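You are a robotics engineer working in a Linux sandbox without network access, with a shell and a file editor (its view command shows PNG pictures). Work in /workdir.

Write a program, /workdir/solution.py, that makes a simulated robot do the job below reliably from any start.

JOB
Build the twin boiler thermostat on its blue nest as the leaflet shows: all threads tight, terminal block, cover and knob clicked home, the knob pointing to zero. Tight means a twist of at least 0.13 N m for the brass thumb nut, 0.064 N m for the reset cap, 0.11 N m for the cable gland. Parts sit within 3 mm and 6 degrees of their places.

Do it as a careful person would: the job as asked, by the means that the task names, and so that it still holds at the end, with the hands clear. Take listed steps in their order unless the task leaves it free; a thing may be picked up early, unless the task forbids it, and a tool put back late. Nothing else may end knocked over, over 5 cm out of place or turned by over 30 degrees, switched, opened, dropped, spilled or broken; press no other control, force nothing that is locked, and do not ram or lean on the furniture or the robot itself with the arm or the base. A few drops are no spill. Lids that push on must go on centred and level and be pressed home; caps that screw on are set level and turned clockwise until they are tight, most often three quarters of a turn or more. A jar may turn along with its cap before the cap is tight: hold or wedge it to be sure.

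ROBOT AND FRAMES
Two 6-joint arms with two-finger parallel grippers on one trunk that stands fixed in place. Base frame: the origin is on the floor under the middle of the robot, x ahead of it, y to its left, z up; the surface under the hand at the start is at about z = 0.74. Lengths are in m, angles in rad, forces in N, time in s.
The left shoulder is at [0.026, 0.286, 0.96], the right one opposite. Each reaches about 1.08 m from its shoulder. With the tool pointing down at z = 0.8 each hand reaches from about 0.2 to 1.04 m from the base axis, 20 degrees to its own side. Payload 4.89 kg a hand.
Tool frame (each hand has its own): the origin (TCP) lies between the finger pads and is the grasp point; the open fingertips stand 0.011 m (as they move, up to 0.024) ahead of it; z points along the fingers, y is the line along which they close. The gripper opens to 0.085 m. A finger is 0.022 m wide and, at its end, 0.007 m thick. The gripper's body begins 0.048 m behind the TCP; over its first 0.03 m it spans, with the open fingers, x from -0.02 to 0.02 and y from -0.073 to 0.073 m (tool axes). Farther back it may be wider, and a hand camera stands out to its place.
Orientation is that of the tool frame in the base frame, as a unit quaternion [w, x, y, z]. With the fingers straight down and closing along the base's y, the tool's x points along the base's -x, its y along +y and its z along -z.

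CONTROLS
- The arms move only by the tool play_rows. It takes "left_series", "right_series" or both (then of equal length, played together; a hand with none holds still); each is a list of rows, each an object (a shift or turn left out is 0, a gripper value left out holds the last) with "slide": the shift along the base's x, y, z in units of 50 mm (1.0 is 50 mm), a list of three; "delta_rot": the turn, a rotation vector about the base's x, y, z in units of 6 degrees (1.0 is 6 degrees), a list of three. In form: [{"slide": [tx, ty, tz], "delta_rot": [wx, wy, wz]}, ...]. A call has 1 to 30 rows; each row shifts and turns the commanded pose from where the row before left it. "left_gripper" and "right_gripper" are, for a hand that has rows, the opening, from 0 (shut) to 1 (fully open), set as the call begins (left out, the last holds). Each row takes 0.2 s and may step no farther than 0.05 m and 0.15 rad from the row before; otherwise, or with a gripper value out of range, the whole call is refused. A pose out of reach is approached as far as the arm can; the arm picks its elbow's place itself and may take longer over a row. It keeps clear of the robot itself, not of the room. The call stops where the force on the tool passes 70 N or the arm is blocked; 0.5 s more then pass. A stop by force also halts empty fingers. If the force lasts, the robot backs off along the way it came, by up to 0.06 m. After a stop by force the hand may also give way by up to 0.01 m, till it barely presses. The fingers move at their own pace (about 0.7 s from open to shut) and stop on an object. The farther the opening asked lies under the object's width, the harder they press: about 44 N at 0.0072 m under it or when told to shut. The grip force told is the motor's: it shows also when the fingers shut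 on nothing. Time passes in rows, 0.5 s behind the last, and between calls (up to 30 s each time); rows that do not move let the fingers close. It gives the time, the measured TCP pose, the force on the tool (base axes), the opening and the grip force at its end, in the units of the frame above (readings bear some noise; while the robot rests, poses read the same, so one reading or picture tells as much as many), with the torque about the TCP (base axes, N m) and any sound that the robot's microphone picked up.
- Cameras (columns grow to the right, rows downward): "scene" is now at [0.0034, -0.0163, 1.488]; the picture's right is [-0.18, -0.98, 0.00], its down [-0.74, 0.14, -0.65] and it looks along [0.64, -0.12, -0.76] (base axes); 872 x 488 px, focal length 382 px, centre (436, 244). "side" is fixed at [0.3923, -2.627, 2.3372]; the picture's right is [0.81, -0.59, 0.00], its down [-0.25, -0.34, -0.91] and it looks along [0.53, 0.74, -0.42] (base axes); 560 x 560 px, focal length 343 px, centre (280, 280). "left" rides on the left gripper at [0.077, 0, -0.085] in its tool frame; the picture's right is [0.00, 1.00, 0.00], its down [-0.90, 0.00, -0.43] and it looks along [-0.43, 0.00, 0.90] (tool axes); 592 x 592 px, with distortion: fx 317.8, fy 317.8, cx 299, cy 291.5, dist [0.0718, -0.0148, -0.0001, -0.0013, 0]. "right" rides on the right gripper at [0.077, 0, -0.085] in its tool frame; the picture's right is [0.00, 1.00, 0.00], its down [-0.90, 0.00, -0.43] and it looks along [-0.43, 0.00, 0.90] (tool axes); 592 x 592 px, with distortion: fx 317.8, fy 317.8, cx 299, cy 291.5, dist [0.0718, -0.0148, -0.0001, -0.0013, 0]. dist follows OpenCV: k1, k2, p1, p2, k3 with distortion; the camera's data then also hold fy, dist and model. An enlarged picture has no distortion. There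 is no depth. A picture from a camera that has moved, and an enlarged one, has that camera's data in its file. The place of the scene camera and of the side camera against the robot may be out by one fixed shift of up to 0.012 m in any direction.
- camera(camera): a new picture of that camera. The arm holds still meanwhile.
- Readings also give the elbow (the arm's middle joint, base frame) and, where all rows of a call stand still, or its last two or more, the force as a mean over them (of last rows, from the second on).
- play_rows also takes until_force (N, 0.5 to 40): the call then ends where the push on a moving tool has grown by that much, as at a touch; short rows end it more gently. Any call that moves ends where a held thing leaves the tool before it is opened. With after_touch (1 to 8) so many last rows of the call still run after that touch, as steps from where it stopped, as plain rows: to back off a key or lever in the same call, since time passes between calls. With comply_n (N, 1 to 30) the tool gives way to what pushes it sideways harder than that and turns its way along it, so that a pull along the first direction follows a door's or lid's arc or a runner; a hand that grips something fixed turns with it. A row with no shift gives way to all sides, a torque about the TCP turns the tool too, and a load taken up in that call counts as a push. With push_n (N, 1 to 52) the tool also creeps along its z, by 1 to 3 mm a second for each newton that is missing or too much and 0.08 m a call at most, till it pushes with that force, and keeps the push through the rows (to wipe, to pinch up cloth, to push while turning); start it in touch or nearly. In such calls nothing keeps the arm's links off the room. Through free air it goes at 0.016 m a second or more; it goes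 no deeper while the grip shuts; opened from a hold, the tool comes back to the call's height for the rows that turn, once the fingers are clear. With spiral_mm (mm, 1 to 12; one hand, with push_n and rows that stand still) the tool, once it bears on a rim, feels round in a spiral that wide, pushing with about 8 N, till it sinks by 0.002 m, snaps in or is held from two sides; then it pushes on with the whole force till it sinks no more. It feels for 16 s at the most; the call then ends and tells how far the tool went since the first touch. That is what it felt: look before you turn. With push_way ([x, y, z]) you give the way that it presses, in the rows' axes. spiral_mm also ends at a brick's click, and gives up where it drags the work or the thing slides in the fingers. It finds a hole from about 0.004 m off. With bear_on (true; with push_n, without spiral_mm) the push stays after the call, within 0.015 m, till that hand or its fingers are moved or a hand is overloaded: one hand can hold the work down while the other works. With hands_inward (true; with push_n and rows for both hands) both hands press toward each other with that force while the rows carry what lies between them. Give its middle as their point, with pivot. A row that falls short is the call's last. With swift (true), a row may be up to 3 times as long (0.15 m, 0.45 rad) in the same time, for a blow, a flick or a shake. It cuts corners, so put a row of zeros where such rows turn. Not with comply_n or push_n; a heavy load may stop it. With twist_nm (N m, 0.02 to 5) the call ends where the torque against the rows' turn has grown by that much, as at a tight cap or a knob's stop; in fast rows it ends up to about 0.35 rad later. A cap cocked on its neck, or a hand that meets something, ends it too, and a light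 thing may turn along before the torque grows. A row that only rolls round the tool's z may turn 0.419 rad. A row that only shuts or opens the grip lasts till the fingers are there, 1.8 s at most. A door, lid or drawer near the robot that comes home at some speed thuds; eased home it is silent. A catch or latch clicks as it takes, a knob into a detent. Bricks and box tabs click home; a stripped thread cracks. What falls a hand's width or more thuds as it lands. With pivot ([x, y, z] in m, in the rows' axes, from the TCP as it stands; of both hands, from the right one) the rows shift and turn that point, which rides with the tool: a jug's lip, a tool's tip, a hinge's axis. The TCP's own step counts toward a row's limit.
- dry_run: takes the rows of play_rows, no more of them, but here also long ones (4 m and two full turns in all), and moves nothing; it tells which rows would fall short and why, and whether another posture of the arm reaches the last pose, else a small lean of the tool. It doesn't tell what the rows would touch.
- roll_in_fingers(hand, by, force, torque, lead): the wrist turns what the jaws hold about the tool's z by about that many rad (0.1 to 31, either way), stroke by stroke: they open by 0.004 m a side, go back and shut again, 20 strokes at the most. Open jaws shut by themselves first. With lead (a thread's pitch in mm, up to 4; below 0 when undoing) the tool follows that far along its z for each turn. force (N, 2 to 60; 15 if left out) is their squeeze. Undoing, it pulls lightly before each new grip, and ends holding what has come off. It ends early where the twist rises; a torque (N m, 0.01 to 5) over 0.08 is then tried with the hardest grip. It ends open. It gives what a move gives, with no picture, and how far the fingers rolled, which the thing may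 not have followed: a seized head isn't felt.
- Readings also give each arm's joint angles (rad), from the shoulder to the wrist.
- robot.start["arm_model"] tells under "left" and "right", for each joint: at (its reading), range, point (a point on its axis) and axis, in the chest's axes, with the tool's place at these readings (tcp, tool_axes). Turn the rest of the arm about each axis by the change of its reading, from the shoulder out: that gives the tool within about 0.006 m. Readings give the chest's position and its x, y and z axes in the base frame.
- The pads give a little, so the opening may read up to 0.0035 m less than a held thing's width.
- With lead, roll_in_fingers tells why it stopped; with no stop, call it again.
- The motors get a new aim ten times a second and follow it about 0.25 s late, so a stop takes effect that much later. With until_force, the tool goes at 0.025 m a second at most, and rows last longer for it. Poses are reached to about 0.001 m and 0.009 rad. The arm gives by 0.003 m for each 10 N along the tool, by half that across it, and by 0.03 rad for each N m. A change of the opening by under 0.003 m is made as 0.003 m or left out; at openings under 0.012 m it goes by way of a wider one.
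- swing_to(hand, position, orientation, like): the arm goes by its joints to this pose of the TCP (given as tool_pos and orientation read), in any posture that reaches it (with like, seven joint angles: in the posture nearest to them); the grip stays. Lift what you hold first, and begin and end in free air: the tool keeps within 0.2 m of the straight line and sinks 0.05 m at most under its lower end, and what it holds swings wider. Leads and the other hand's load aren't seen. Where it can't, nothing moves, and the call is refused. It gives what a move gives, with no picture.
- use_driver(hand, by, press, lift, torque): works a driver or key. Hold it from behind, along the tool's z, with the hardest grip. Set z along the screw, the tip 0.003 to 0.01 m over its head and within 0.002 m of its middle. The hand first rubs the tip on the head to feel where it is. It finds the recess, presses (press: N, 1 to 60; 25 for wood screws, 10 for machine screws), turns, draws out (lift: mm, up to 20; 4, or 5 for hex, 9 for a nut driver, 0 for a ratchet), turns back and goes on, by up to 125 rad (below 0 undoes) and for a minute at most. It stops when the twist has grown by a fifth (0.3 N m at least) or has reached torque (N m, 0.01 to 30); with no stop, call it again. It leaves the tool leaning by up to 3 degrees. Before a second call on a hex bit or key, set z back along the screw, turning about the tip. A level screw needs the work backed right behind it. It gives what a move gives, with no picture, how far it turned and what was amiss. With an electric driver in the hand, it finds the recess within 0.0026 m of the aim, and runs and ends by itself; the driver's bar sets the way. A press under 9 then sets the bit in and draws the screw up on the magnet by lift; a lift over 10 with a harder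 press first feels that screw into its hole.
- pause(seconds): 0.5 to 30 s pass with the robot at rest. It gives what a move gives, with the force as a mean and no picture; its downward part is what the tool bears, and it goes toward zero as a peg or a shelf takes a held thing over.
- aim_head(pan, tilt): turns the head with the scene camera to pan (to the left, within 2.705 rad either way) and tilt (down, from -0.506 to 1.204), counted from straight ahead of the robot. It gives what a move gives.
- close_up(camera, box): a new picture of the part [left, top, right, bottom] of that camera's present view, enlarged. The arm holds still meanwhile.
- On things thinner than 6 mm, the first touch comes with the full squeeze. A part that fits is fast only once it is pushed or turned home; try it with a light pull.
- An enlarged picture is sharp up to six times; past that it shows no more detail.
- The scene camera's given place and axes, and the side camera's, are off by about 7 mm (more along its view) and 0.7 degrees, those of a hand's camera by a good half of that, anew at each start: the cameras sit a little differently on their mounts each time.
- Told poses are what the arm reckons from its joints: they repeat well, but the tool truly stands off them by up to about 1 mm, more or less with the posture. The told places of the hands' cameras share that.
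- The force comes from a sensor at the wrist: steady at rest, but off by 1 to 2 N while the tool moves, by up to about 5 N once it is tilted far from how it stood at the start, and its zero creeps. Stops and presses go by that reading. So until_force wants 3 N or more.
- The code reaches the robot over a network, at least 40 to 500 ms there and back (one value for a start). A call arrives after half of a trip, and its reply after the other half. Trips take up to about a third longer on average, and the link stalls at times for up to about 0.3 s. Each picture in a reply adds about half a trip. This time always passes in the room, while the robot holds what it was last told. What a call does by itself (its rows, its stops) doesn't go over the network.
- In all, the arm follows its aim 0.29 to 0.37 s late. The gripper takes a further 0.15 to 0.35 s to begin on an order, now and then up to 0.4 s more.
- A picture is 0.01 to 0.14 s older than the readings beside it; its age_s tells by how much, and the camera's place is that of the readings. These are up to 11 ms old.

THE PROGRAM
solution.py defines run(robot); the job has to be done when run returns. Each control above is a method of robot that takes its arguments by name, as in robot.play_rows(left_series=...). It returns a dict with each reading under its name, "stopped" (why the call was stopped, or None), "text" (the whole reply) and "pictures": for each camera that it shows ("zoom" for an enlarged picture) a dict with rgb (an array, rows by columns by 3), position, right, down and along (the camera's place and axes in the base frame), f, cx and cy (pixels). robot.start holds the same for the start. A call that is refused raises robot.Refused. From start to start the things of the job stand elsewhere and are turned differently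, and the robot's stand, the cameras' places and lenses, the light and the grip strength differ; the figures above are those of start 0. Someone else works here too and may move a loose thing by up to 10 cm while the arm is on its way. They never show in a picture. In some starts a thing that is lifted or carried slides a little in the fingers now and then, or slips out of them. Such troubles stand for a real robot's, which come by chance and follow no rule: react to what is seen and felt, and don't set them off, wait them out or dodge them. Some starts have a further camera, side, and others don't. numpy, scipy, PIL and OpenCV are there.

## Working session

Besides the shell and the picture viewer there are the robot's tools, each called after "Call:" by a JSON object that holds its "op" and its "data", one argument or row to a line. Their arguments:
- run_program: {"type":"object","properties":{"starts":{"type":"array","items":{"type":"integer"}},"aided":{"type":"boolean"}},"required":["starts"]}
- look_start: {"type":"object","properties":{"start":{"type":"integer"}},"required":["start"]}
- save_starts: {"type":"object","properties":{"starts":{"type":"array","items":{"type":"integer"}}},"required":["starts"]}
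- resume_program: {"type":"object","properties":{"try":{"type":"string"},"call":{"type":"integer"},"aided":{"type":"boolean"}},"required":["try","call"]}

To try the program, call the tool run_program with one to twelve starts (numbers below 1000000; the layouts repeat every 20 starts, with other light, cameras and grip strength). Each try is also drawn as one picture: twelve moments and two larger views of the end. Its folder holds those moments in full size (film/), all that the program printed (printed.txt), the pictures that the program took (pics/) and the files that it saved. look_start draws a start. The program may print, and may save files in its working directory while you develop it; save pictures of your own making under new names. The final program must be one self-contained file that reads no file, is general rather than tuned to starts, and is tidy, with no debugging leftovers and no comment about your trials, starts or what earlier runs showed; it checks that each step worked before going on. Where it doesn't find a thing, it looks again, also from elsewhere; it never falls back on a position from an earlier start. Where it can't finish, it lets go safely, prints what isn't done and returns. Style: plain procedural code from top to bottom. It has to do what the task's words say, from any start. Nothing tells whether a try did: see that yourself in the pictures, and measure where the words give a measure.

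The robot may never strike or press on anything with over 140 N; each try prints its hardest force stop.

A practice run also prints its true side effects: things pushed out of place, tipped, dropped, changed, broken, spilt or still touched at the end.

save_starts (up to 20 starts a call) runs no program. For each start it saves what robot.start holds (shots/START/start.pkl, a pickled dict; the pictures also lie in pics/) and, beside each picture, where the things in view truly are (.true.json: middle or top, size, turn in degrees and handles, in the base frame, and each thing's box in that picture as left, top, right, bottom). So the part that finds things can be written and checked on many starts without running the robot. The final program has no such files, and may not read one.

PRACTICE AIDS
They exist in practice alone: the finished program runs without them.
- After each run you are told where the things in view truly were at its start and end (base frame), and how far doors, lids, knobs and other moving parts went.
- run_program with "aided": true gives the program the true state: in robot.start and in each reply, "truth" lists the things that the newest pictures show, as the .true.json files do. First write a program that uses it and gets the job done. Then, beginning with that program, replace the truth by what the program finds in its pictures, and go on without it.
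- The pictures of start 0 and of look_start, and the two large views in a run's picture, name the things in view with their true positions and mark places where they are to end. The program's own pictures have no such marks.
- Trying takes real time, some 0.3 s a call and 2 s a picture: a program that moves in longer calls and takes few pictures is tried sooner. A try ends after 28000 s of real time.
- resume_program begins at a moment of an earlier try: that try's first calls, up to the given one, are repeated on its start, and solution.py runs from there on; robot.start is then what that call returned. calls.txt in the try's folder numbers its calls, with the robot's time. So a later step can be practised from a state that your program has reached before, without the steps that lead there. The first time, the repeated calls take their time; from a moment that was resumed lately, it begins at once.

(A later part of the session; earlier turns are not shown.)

View /workdir/view/s.jpg

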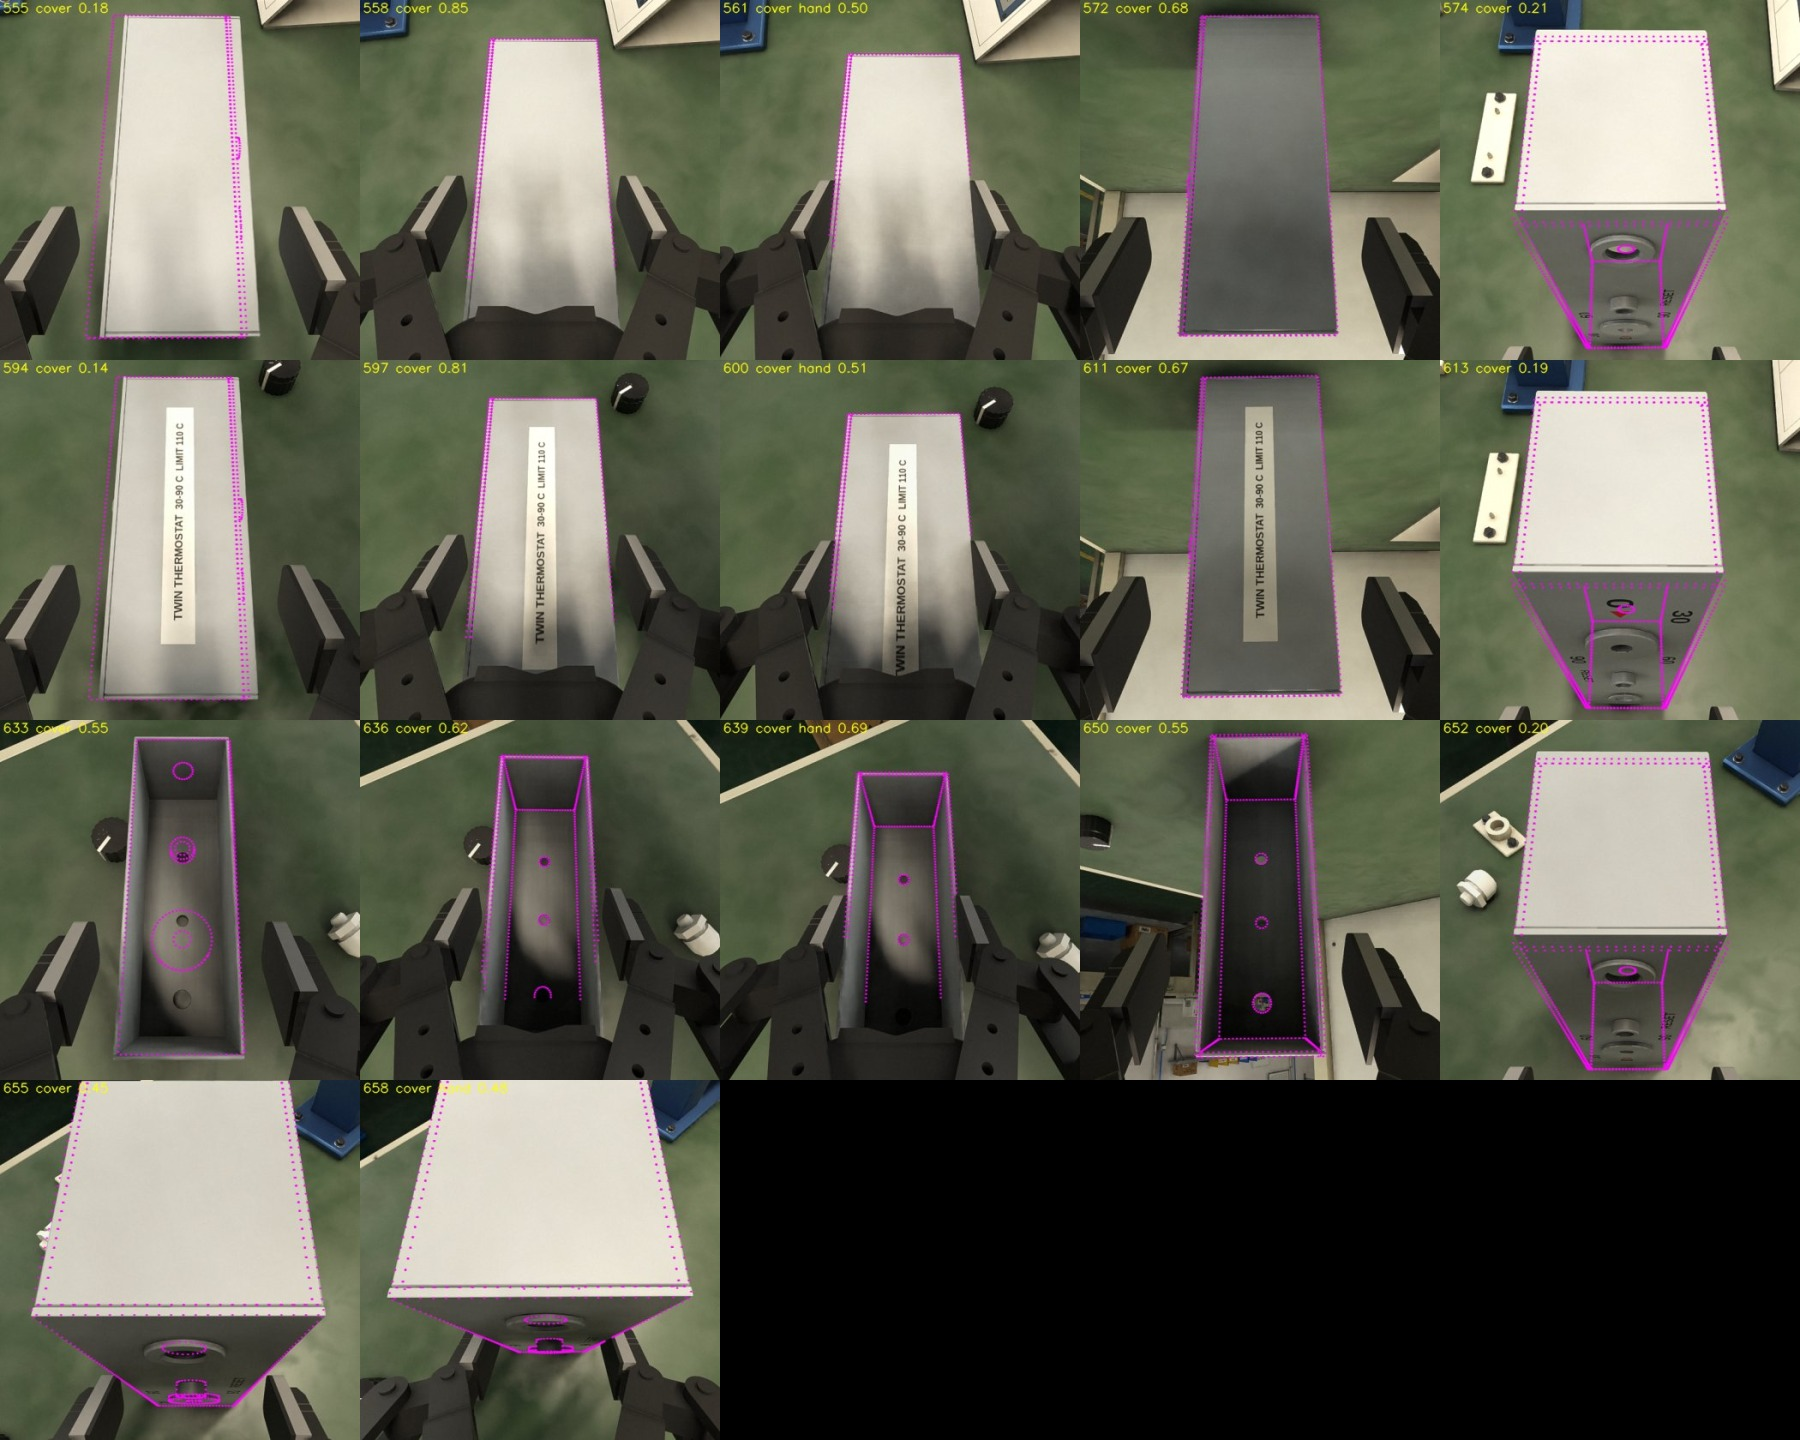

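```bash
cd /workdir; wc -l src/*.py dev/*.py
```

```text
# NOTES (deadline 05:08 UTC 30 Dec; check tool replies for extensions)
Leaflet steps: 1 nest, 2 chassis, 3 2x bulb sensor, 4 2x deck, 5 2x push pin, 6 2x blade, 7 2x spring, 8 terminal block, 9 bridge,
10 2x thumb nut, 11 cover, 12 gland+reset cap+bezel, 13 knob.
Cream holders (bolted, empty, fixed relative to nest): sensor rack, chassis rest, bridge rest, pin holder, spring holder, gland holder.
Parts scattered; cover on its side, sensors lie (tilt 77), gland lies; chassis/bridge often tilted on things; parts may be under rack / between towers. Layout 12: bench turned ~40 deg.
shots/N: start pickles+truth (truth list capped at 16 things in view; 1 mm / 1 deg rounding). dev/topview.py -> view/top*.jpg
Machine: 2 cores, 3 GB, no compiler, no torch.
## Leaflet orientation (seen from robot, nest label at front): narrow tower left(+y), wide tower right. Chassis terminal end over wide tower, deck pins at back row.
Decks: brass contacts to front, green post at right (both). Terminal: side holes face right/outward. Bridge: brass spindle left, red pin right.
Cover: label front, bezel boss left, reset middle, gland right. Knob pointer -> left (to the '0').
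Program runs on this machine (cwd runs/NNN_startS), may import /workdir/dev while developing. close_up ~1 s real. dev/sheet.py RUN cols size ids -> view/s.jpg
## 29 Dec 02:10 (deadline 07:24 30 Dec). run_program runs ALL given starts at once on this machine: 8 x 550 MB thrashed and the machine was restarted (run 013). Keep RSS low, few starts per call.
dev/mockall.sh P seed layouts (kinematic mock), dev/noplan.py (why no plan), dev/world.py. Harness rewritten (wrap()), dev/build.sh none = full dev build, dev/surv.py = survey only.
## 29 Dec 02:30: bezel colour ignored; dev/stock.py DUMP redoes take_stock -> keep/survey/stateL.pkl (10,11,13,14,17,18,19 all 20 parts found); mock ok on all. Next: real runs (build none), starts 40+
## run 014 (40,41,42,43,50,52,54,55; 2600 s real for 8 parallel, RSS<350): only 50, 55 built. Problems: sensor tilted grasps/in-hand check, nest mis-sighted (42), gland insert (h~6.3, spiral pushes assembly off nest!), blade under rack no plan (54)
   217 src/10_geometry.py
    85 src/20_models.py
    82 src/25_kinds.py
   165 src/30_edges.py
   291 src/40_arm.py
   324 src/50_find.py
    86 src/55_bench.py
   270 src/60_plan.py
   179 src/65_look.py
   355 src/70_handle.py
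    78 src/80_job.py
    37 dev/ba.py
     8 dev/cal.py
    10 dev/data.py
    25 dev/detect.py
    38 dev/env.py
    40 dev/exp1.py
   187 dev/harness.py
    82 dev/lib0.py
    18 dev/m1.py
    21 dev/m2.py
    79 dev/m3.py
     8 dev/m4.py
    19 dev/m5.py
    21 dev/main1.py
    82 dev/mock.py
     0 dev/none.py
    27 dev/noplan.py
    25 dev/ortho.py
     8 dev/ov.py
    79 dev/pfit.py
    54 dev/pfit2.py
    26 dev/plan_test.py
    17 dev/sheet.py
    20 dev/stock.py
     7 dev/sub.py
    11 dev/surv.py
    18 dev/topview.py
    15 dev/vw.py
    17 dev/why.py
     9 dev/world.py
  3140 total
```

```bash
cd /workdir; cat src/10_geometry.py src/20_models.py
```

```text
import cv2
import numpy as np
from functools import lru_cache
from itertools import product
from scipy.spatial import cKDTree
from scipy.spatial.transform import Rotation
from types import SimpleNamespace

# ---------------------------------------------------------------- rigid motions

MM = 0.001
UP = np.array([0.0, 0.0, 1.0])


def unit(v):
    v = np.asarray(v, float)
    return v / np.maximum(np.linalg.norm(v, axis=-1, keepdims=True), 1e-12)


def turn(rotvec):
    return cv2.Rodrigues(np.asarray(rotvec, float))[0]


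def rotvec(rot):
    return Rotation.from_matrix(rot).as_rotvec()


def frame(rot=None, pos=(0, 0, 0)):
    pose = np.eye(4)
    if rot is not None:
        pose[:3, :3] = rot
    pose[:3, 3] = pos
    return pose


def at(x=0.0, y=0.0, z=0.0, yaw=0.0):
    """A pose from millimetres and a turn about z."""
    return frame(turn([0, 0, yaw]), (x * MM, y * MM, z * MM))


def inverse(pose):
    return frame(pose[:3, :3].T, -pose[:3, :3].T @ pose[:3, 3])


def apply(pose, points):
    return np.asarray(points) @ pose[:3, :3].T + pose[:3, 3]


def shifted(pose, shift):
    return frame(pose[:3, :3], pose[:3, 3] + shift)


def twist(x):
    return frame(turn(x[3:6]), x[:3])


def angle(a, b):
    return float(np.arccos(np.clip(unit(a) @ unit(b), -1, 1)))


def aligning(a, b):
    """The least rotation that takes direction a to direction b."""
    axis = np.cross(a, b)
    if np.linalg.norm(axis) < 1e-9:
        axis = np.cross(a, [0.6, 0.8, 0.0]) if abs(unit(a)[2]) > 0.5 else np.cross(a, UP)
    return turn(unit(axis) * angle(a, b))


# ---------------------------------------------------------------- shapes
# A shape is a union of stacks; a stack is a pile of convex polygons (given in mm).


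def stack(rings, colour, solid=True):
    return SimpleNamespace(rings=np.array(rings, float) * MM, colour=colour, solid=solid)


def box(x0, x1, y0, y1, z0, z1, colour, bevel=0.0):
    def ring(z, inset):
        a, b, c, d = x0 + inset, x1 - inset, y0 + inset, y1 - inset
        if not bevel:
            return [(a, c, z), (b, c, z), (b, d, z), (a, d, z)]
        e = bevel - 0.6 * inset
        return [(a, c + e, z), (a + e, c, z), (b - e, c, z), (b, c + e, z),
                (b, d - e, z), (b - e, d, z), (a + e, d, z), (a, d - e, z)]
    levels = [(z0, bevel), (z0 + bevel, 0), (z1 - bevel, 0), (z1, bevel)] if bevel else [(z0, 0), (z1, 0)]
    return stack([ring(*level) for level in levels], colour)


def lathe(x, y, profile, colour, sides=None, solid=True):
    """A turned body from (radius, height) pairs; with sides, a prism with its corners at that radius."""
    n = sides or (12 if max(r for r, _ in profile) < 4.9 else 24)
    grow = 1.0 if sides else 1.0 + (np.pi / n) ** 2 / 4
    steps = np.arange(n) * 2 * np.pi / n
    return stack([[(x + grow * r * np.cos(a), y + grow * r * np.sin(a), z) for a in steps] for r, z in profile],
                 colour, solid)


def rod(x, y, radius, z0, z1, colour, sides=None):
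    return lathe(x, y, [(radius, z0), (radius, z1)], colour, sides)


def bore(x, y, radius, z0, z1):
    return lathe(x, y, [(radius, z0), (radius, z1)], None, solid=False)


def stack_normals(rings):
    following = np.roll(rings, -1, axis=1)
    return unit(np.cross(following[1:] - rings[:-1], rings[1:] - following[:-1]))


def stack_edges(part):
    """Ends of each edge and the normals of the two faces that meet in it."""
    rings, sides = part.rings, stack_normals(part.rings) * (1 if part.solid else -1)
    cap = np.tile(UP, (1, rings.shape[1], 1))
    faces = np.concatenate([-cap, sides, cap])
    edges = np.stack([rings, np.roll(rings, -1, axis=1), faces[:-1], faces[1:]], axis=2).reshape(-1, 4, 3)
    if not part.solid:
        return edges
    ribs = np.stack([rings[:-1], rings[1:], np.roll(sides, 1, axis=1), sides], axis=2).reshape(-1, 4, 3)
    return np.concatenate([edges, ribs])


def stack_slabs(part):
    """The stack's convex layers as (bounding planes, corners, colour)."""
    slabs = []
    for low, high, normals in zip(part.rings, part.rings[1:], stack_normals(part.rings)):
        if high[0, 2] - low[0, 2] > 0.05 * MM:
            planes = np.tile([0.0, 0.0, 1.0, -high[0, 2]], (26, 1))
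            planes[1] = [0.0, 0.0, -1.0, low[0, 2]]
            planes[2:2 + len(low)] = np.column_stack([normals, -np.sum(normals * low, axis=1)])
            slabs.append((planes, np.concatenate([low, high]), part.colour))
    return slabs


def stack_skin(part, step, rng):
    """Points strewn evenly over the stack's surface, with their normals."""
    rings = np.concatenate([np.broadcast_to(part.rings[:1].mean(axis=1), part.rings[:1].shape), part.rings,
                            np.broadcast_to(part.rings[-1:].mean(axis=1), part.rings[:1].shape)])
    following = np.roll(rings, -1, axis=1)
    corners = np.concatenate([np.stack([rings[:-1], following[:-1], following[1:]], axis=2),
                              np.stack([rings[:-1], following[1:], rings[1:]], axis=2)]).reshape(-1, 3, 3)
    normals = np.cross(corners[:, 1] - corners[:, 0], corners[:, 2] - corners[:, 0])
    area = np.cumsum(np.linalg.norm(normals, axis=1) / 2)
    count = int(area[-1] / step ** 2) + 1
    chosen = np.searchsorted(area, (np.arange(count) + 0.5) * area[-1] / count)
    return np.einsum('nk,nkj->nj', rng.dirichlet([1, 1, 1], count), corners[chosen]), unit(normals[chosen])


def shape(step, *parts):
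    """Edge samples, surface samples and convex layers of a model, sampled every step millimetres."""
    step *= MM
    edges = np.concatenate([stack_edges(part) for part in parts])
    length = np.linalg.norm(edges[:, 1] - edges[:, 0], axis=1)
    count = np.ceil(length / step + 1e-6).astype(int)
    index = np.repeat(np.arange(len(edges)), count)
    share = np.concatenate([(np.arange(n) + 0.5) / n for n in count])[:, None]
    planes, slabs, paints = zip(*[slab for part in parts if part.solid for slab in stack_slabs(part)])
    corners = np.concatenate(slabs)
    model = SimpleNamespace(
        step=step, index=index, share=share, low=corners.min(axis=0), high=corners.max(axis=0),
        points=edges[index, 0] * (1 - share) + edges[index, 1] * share,
        tangents=unit(edges[index, 1] - edges[index, 0]), faces=edges[index, 2:], weights=(length / count / step)[index],
        sharp=np.sum(edges[index, 2] * edges[index, 3], axis=1) < 0.6,
        planes=np.array(planes), slabs=slabs, paints=paints, corners=corners, templates={},
        centres=np.array([c.mean(axis=0) for c in slabs]),
        radii=np.array([np.linalg.norm(c - c.mean(axis=0), axis=1).max() for c in slabs]))
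    model.middle = (model.low + model.high) / 2
    model.radius = np.linalg.norm(corners - model.middle, axis=1).max()
    rng = np.random.default_rng(0)
    skins = [(*stack_skin(part, step, rng), part.colour) for part in parts if part.solid]
    skin, normals = np.concatenate([s[0] for s in skins]), np.concatenate([s[1] for s in skins])
    colours = np.concatenate([[s[2]] * len(s[0]) for s in skins])
    keep = clearance(model, skin + 0.2 * MM * normals, MM) > 0
    for part in parts:
        if not part.solid:
            low, high = part.rings[0].mean(axis=0), part.rings[-1].mean(axis=0)
            wide = np.linalg.norm(part.rings[0, 0] - low)
            keep &= (np.linalg.norm(skin[:, :2] - low[:2], axis=1) > wide) | (skin[:, 2] < low[2] - 0.1 * MM) \
                | (skin[:, 2] > high[2] + 0.1 * MM)
    model.skin, model.normals, model.colours = skin[keep], normals[keep], colours[keep]
    model.cloud = np.concatenate([model.skin, model.points[model.sharp]])
    return model


def squared_distances(a, b):
    return np.sum(a * a, axis=1)[:, None] - 2 * a @ b.T + np.sum(b * b, axis=1)


def clearance(model, points, limit):
    """Distance of each point from the model, negative inside, at most limit."""
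    result = np.full(len(points), limit, float)
    near = np.flatnonzero(np.all((points > model.low - limit) & (points < model.high + limit), axis=1))
    for some in np.array_split(near, len(near) // 2000 + 1):
        i, s = np.nonzero(squared_distances(points[some], model.centres) < (model.radii + limit) ** 2)
        planes = model.planes[s]
        depth = np.einsum('nkj,nj->nk', planes[..., :3], points[some[i]]) + planes[..., 3]
        np.minimum.at(result, some[i], depth.max(axis=1))
    return result


def hidden(model, points, eye, shrink=0.3 * MM):
    """Which points the model hides from the eye; all in the model's frame."""
    way = points - eye
    far = np.linalg.norm(way, axis=1)
    way /= far[:, None]
    centres = model.centres - eye
    along = way @ centres.T
    i, s = np.nonzero((np.sum(centres ** 2, axis=1) - along ** 2 < model.radii ** 2)
                      & (along - model.radii < far[:, None]))
    outside = (model.planes[..., :3] @ eye + model.planes[..., 3] + shrink)[s]
    slope = np.einsum('nkj,nj->nk', model.planes[s, :, :3], way[i]) + 1e-12
    crossing = -outside / slope
    enter = np.where(slope < 0, crossing, 0).max(axis=1)
    leave = np.where(slope > 0, crossing, far[i, None]).min(axis=1)
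    result = np.zeros(len(points), bool)
    result[i[enter < np.minimum(leave, far[i])]] = True
    return result


# ---------------------------------------------------------------- fixtures and parts, in millimetres


def peg(x, y, radius, z0, z1, colour):
    return lathe(x, y, [(radius, z0), (radius, z1 - radius), (radius / 2, z1)], colour)


def bolts(z, *places):
    return [part for x, y in places for part in (rod(x, y, 5, z, z + 0.8, 'steel'), rod(x, y, 3.9, z + 0.8, z + 3.6, 'steel'))]


def wedge(depth, height):
    return stack([[(-212, y, z), (212, y, z), (212, depth - y, z), (-212, depth - y, z)]
                  for y, z in ((0, 0), (0.53 * height, height))], 'paper')


def rest_block(inner, outer):
    return shape(2, box(-inner, inner, -7, 7, 0, 2.5, 'cream'), *bolts(2.5, (8 - inner, 0), (inner - 8, 0)),
                 *[box(a, b, -18, 18, 0, 10, 'cream', 0.8) for a, b in ((-outer, -inner), (inner, outer))])


NEST = shape(2.5, box(-108.1, 108.1, -38.5, 38.5, 0, 8.2, 'blue', 0.8), box(-85.9, -62.1, -25.8, 25.8, 7, 72, 'blue', 0.8),
             box(38.1, 81.8, -25.8, 25.8, 7, 72, 'blue', 0.8), peg(-76, 17, 2.45, 72, 81, 'steel'),
             peg(50, -18, 2.45, 72, 81, 'steel'), *bolts(8, (-100, -28), (-100, 28), (100, -28), (100, 28)))
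RACK = shape(2.5, box(-70, 70, -20.1, 20.1, 60.3, 72, 'cream'), bore(-35, 0, 4.8, 60.3, 72), bore(35, 0, 4.8, 60.3, 72),
             box(-70, -62, -20.1, 20.1, 0, 60.3, 'cream'), box(62, 70, -20.1, 20.1, 0, 60.3, 'cream'),
             box(-84, -70, -9, 9, 0, 2.6, 'steel'), box(70, 84, -9, 9, 0, 2.6, 'steel'), *bolts(2.6, (-78, 0), (78, 0)))
PIN_CUPS = shape(2, box(-18.2, 18.2, -50.2, 50.2, 0, 2.5, 'cream'), *[rod(0, y, 8.85, 2.5, 25, 'cream') for y in (-25, 25)],
                 *[bore(0, y, 2.85, 10, 25) for y in (-25, 25)], *bolts(2.5, (0, -43), (0, 43)))
GLAND_RING = shape(1.5, box(-13.2, 13.2, -26.2, 26.2, 0, 2.3, 'cream'), rod(0, 0, 10.8, 2.3, 10.7, 'cream'),
                   bore(0, 0, 6.1, 2.3, 10.7), *bolts(2.3, (0, -19), (0, 19)))
SPRING_PEGS = shape(2, box(-50.2, 50.2, -14.2, 14.2, 0, 2.8, 'cream'), *[peg(x, 0, 1.8, 2.8, 9.5, 'steel') for x in (-25, 25)],
                    *bolts(2.8, (-42, 0), (42, 0)))
LEAFLET = shape(6, wedge(280, 262))
LEAFLET_FOOT = shape(4, wedge(40, 25), box(-240, 240, -25, 30, -1, 0, 'bench'))
LEAFLET_ROOM = shape(12, box(-230, 290, 200, 300, 0, 130, 'paper'), box(-230, 290, 250, 400, 0, 300, 'paper'))
BACK_PANEL = shape(12, box(-640, 640, 485, 500, 0, 700, 'cream'))
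BENCH_FRONT = -0.21
WHOLE_BENCH = np.array([-0.62, BENCH_FRONT]), np.array([0.62, 0.4])
FIXTURES = {'nest': (NEST, at()), 'rack': (RACK, at(-235, 80)), 'pin cups': (PIN_CUPS, at(-385, -50)),
            'gland ring': (GLAND_RING, at(325, -125)), 'spring pegs': (SPRING_PEGS, at(215, -30)),
            'bridge rest': (rest_block(36, 44), at(10, -125)), 'chassis rest': (rest_block(56, 64), at(-235, -125))}

SWITCHES, POSTS = (-36, 12), (-72, 48)
CHASSIS = shape(
    2, box(-88, 88, -29, 29, 0, 4, 'steel'), bore(-76, 17, 2.7, 0, 4), bore(50, -18, 2.7, 0, 4),
    *[part for x in SWITCHES for part in (rod(x, 0, 9.4, 4, 7, 'steel'), bore(x, 0, 6.2, 6.8, 7))],
    *[rod(x + dx, y, 3.1, 4, 19.5, 'steel') for x in SWITCHES for dx in (-16, 16) for y in (-18, 18)],
    *[peg(x + dx, 18, 1.9, 19.5, 33.8, 'steel') for x in SWITCHES for dx in (-16, 16)],
    *[part for x in POSTS for part in (rod(x, 0, 3.85, 4, 54.2, 'steel'), peg(x, 0, 2.5, 54.2, 66, 'brass'))],
    *[box(x - 0.8, x + 0.8, -15, 15, 4, 5, 'steel') for x in (61.4, 80.6)],
    *[box(x - 5, x + 5, y - 1.2, y + 1.2, 4, 8.5, 'steel') for x in (-64, 64) for y in (-24.8, 24.8)],
    *[box(x - 1.2, x + 1.2, -8, 8, 4, 8.5, 'steel') for x in (-83.8, 83.8)])
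SENSOR = shape(1.5, lathe(0, 0, [(1.45, 0), (3.25, 2), (3.25, 39), (1, 42.9), (1, 58.7)], 'copper'),
               lathe(0, 0, [(2.45, 58.7), (3, 60.8), (3, 66.5)], 'brass'),
               rod(0, 0, 18.1, 66.5, 72.6, 'steel'), rod(0, 0, 13.65, 72.6, 73.1, 'steel'), rod(0, 0, 3.75, 73.1, 75.8, 'steel'))
DECK = shape(1.5, box(-22, 22, -24, 24, 0, 10, 'cream'), bore(0, 0, 2.9, 0, 10),
             *[part for s in (-1, 1) for part in (bore(16 * s, 18, 2.3, 0, 10), rod(16 * s, 0, 3.5, 10, 18.2, 'cream'),
                                                  box(11 * s - 3, 11 * s + 3, -22, -11, 10, 10.8, 'brass'),
                                                  rod(11 * s, -16.5, 2.5, 10.8, 11.4, 'dark'))],
             peg(-16, 0, 1.93, 18.2, 26, 'steel'), peg(16, 0, 1.93, 18.2, 31, 'green'))
PIN = shape(0.8, lathe(0, 0, [(1.2, 0), (2.45, 1.9), (2.45, 13.1)], 'red'), rod(0, 0, 5.8, 13.1, 20.8, 'red'))
BLADE = shape(1, box(-22, 22, -8.5, 8.5, 0, 1.3, 'copper'), box(-22, 22, -8.5, -7.1, 1.3, 8.2, 'copper'),
              box(-22, 22, 7.1, 8.5, 1.3, 8.2, 'copper'), rod(0, 0, 2.7, 1.3, 2.6, 'steel'),
              bore(-16, 0, 2.8, 0, 1.3), bore(16, 0, 2.8, 0, 1.3))
SPRING = shape(0.8, rod(0, 0, 4.8, 0, 13.3, 'green'), bore(0, 0, 3.65, 0, 13.3))
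TERMINAL = shape(1.2, box(-8, 8, -20, 20, 0, 15.6, 'blue', 1), *[rod(0, y, 3.3, 15.6, 16.2, 'dark') for y in (-15, -5, 5, 15)])
BRIDGE = shape(1.5, box(-70, 70, -15.6, 15.6, 0, 2.2, 'steel'), bore(-60, 0, 2.95, 0, 2.2), bore(60, 0, 2.95, 0, 2.2),
               box(-40, 40, -15.6, -13.6, 2.2, 8.3, 'steel'), box(-40, 40, 13.6, 15.6, 2.2, 8.3, 'steel'),
               rod(-24, 0, 5.85, 2.2, 7.8, 'brass', 6), peg(-24, 0, 2.9, 7.8, 37, 'brass'),
               rod(24, 0, 5.85, 2.2, 7.8, 'steel', 6), peg(24, 0, 2.85, 7.8, 30, 'red'))
NUT = shape(1, lathe(0, 0, [(8.7, 0), (9.9, 2), (9.9, 9), (9.5, 10.5)], 'brass'), bore(0, 0, 2.87, 0, 10.5))
COVER = shape(2.5, box(-88, 88, -29, 29, 69, 71.2, 'grey'), box(-88, 88, -29, -27, 0, 69, 'grey'), box(-88, 88, 27, 29, 0, 69, 'grey'),
              box(-88, -86, -27, 27, 0, 69, 'grey'), box(86, 88, -27, 27, 0, 69, 'grey'),
              rod(-36, 0, 15, 71.2, 73.6, 'grey'), bore(-36, 0, 4.3, 69, 73.6), rod(12, 0, 6.4, 71.2, 77, 'grey'),
              bore(12, 0, 4, 69, 77), bore(65, 0, 5.9, 69, 71.2))
GLAND = shape(1, lathe(0, 0, [(4.4, 0), (5.4, 1.5), (5.4, 6)], 'white'), rod(0, 0, 12.6, 6, 11, 'white', 6),
              rod(0, 0, 8.9, 11, 14, 'white'), lathe(0, 0, [(11.4, 14), (11.4, 24.3), (8.5, 29.1)], 'white'),
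              bore(0, 0, 4.4, 24.3, 29.1))
CAP = shape(1, rod(0, 0, 10.4, 0, 15.4, 'red'))
BEZEL = shape(1.2, rod(0, 0, 22, 0, 7.2, 'steel'), bore(0, 0, 15.5, 0, 7.2))
KNOB = shape(1.2, rod(0, 0, 14.15, 0, 20.9, 'dark'), box(1.9, 15, -1.3, 1.3, 20.7, 21.4, 'white'),
             box(13.5, 15, -1.3, 1.3, 1, 20.7, 'white'))
```

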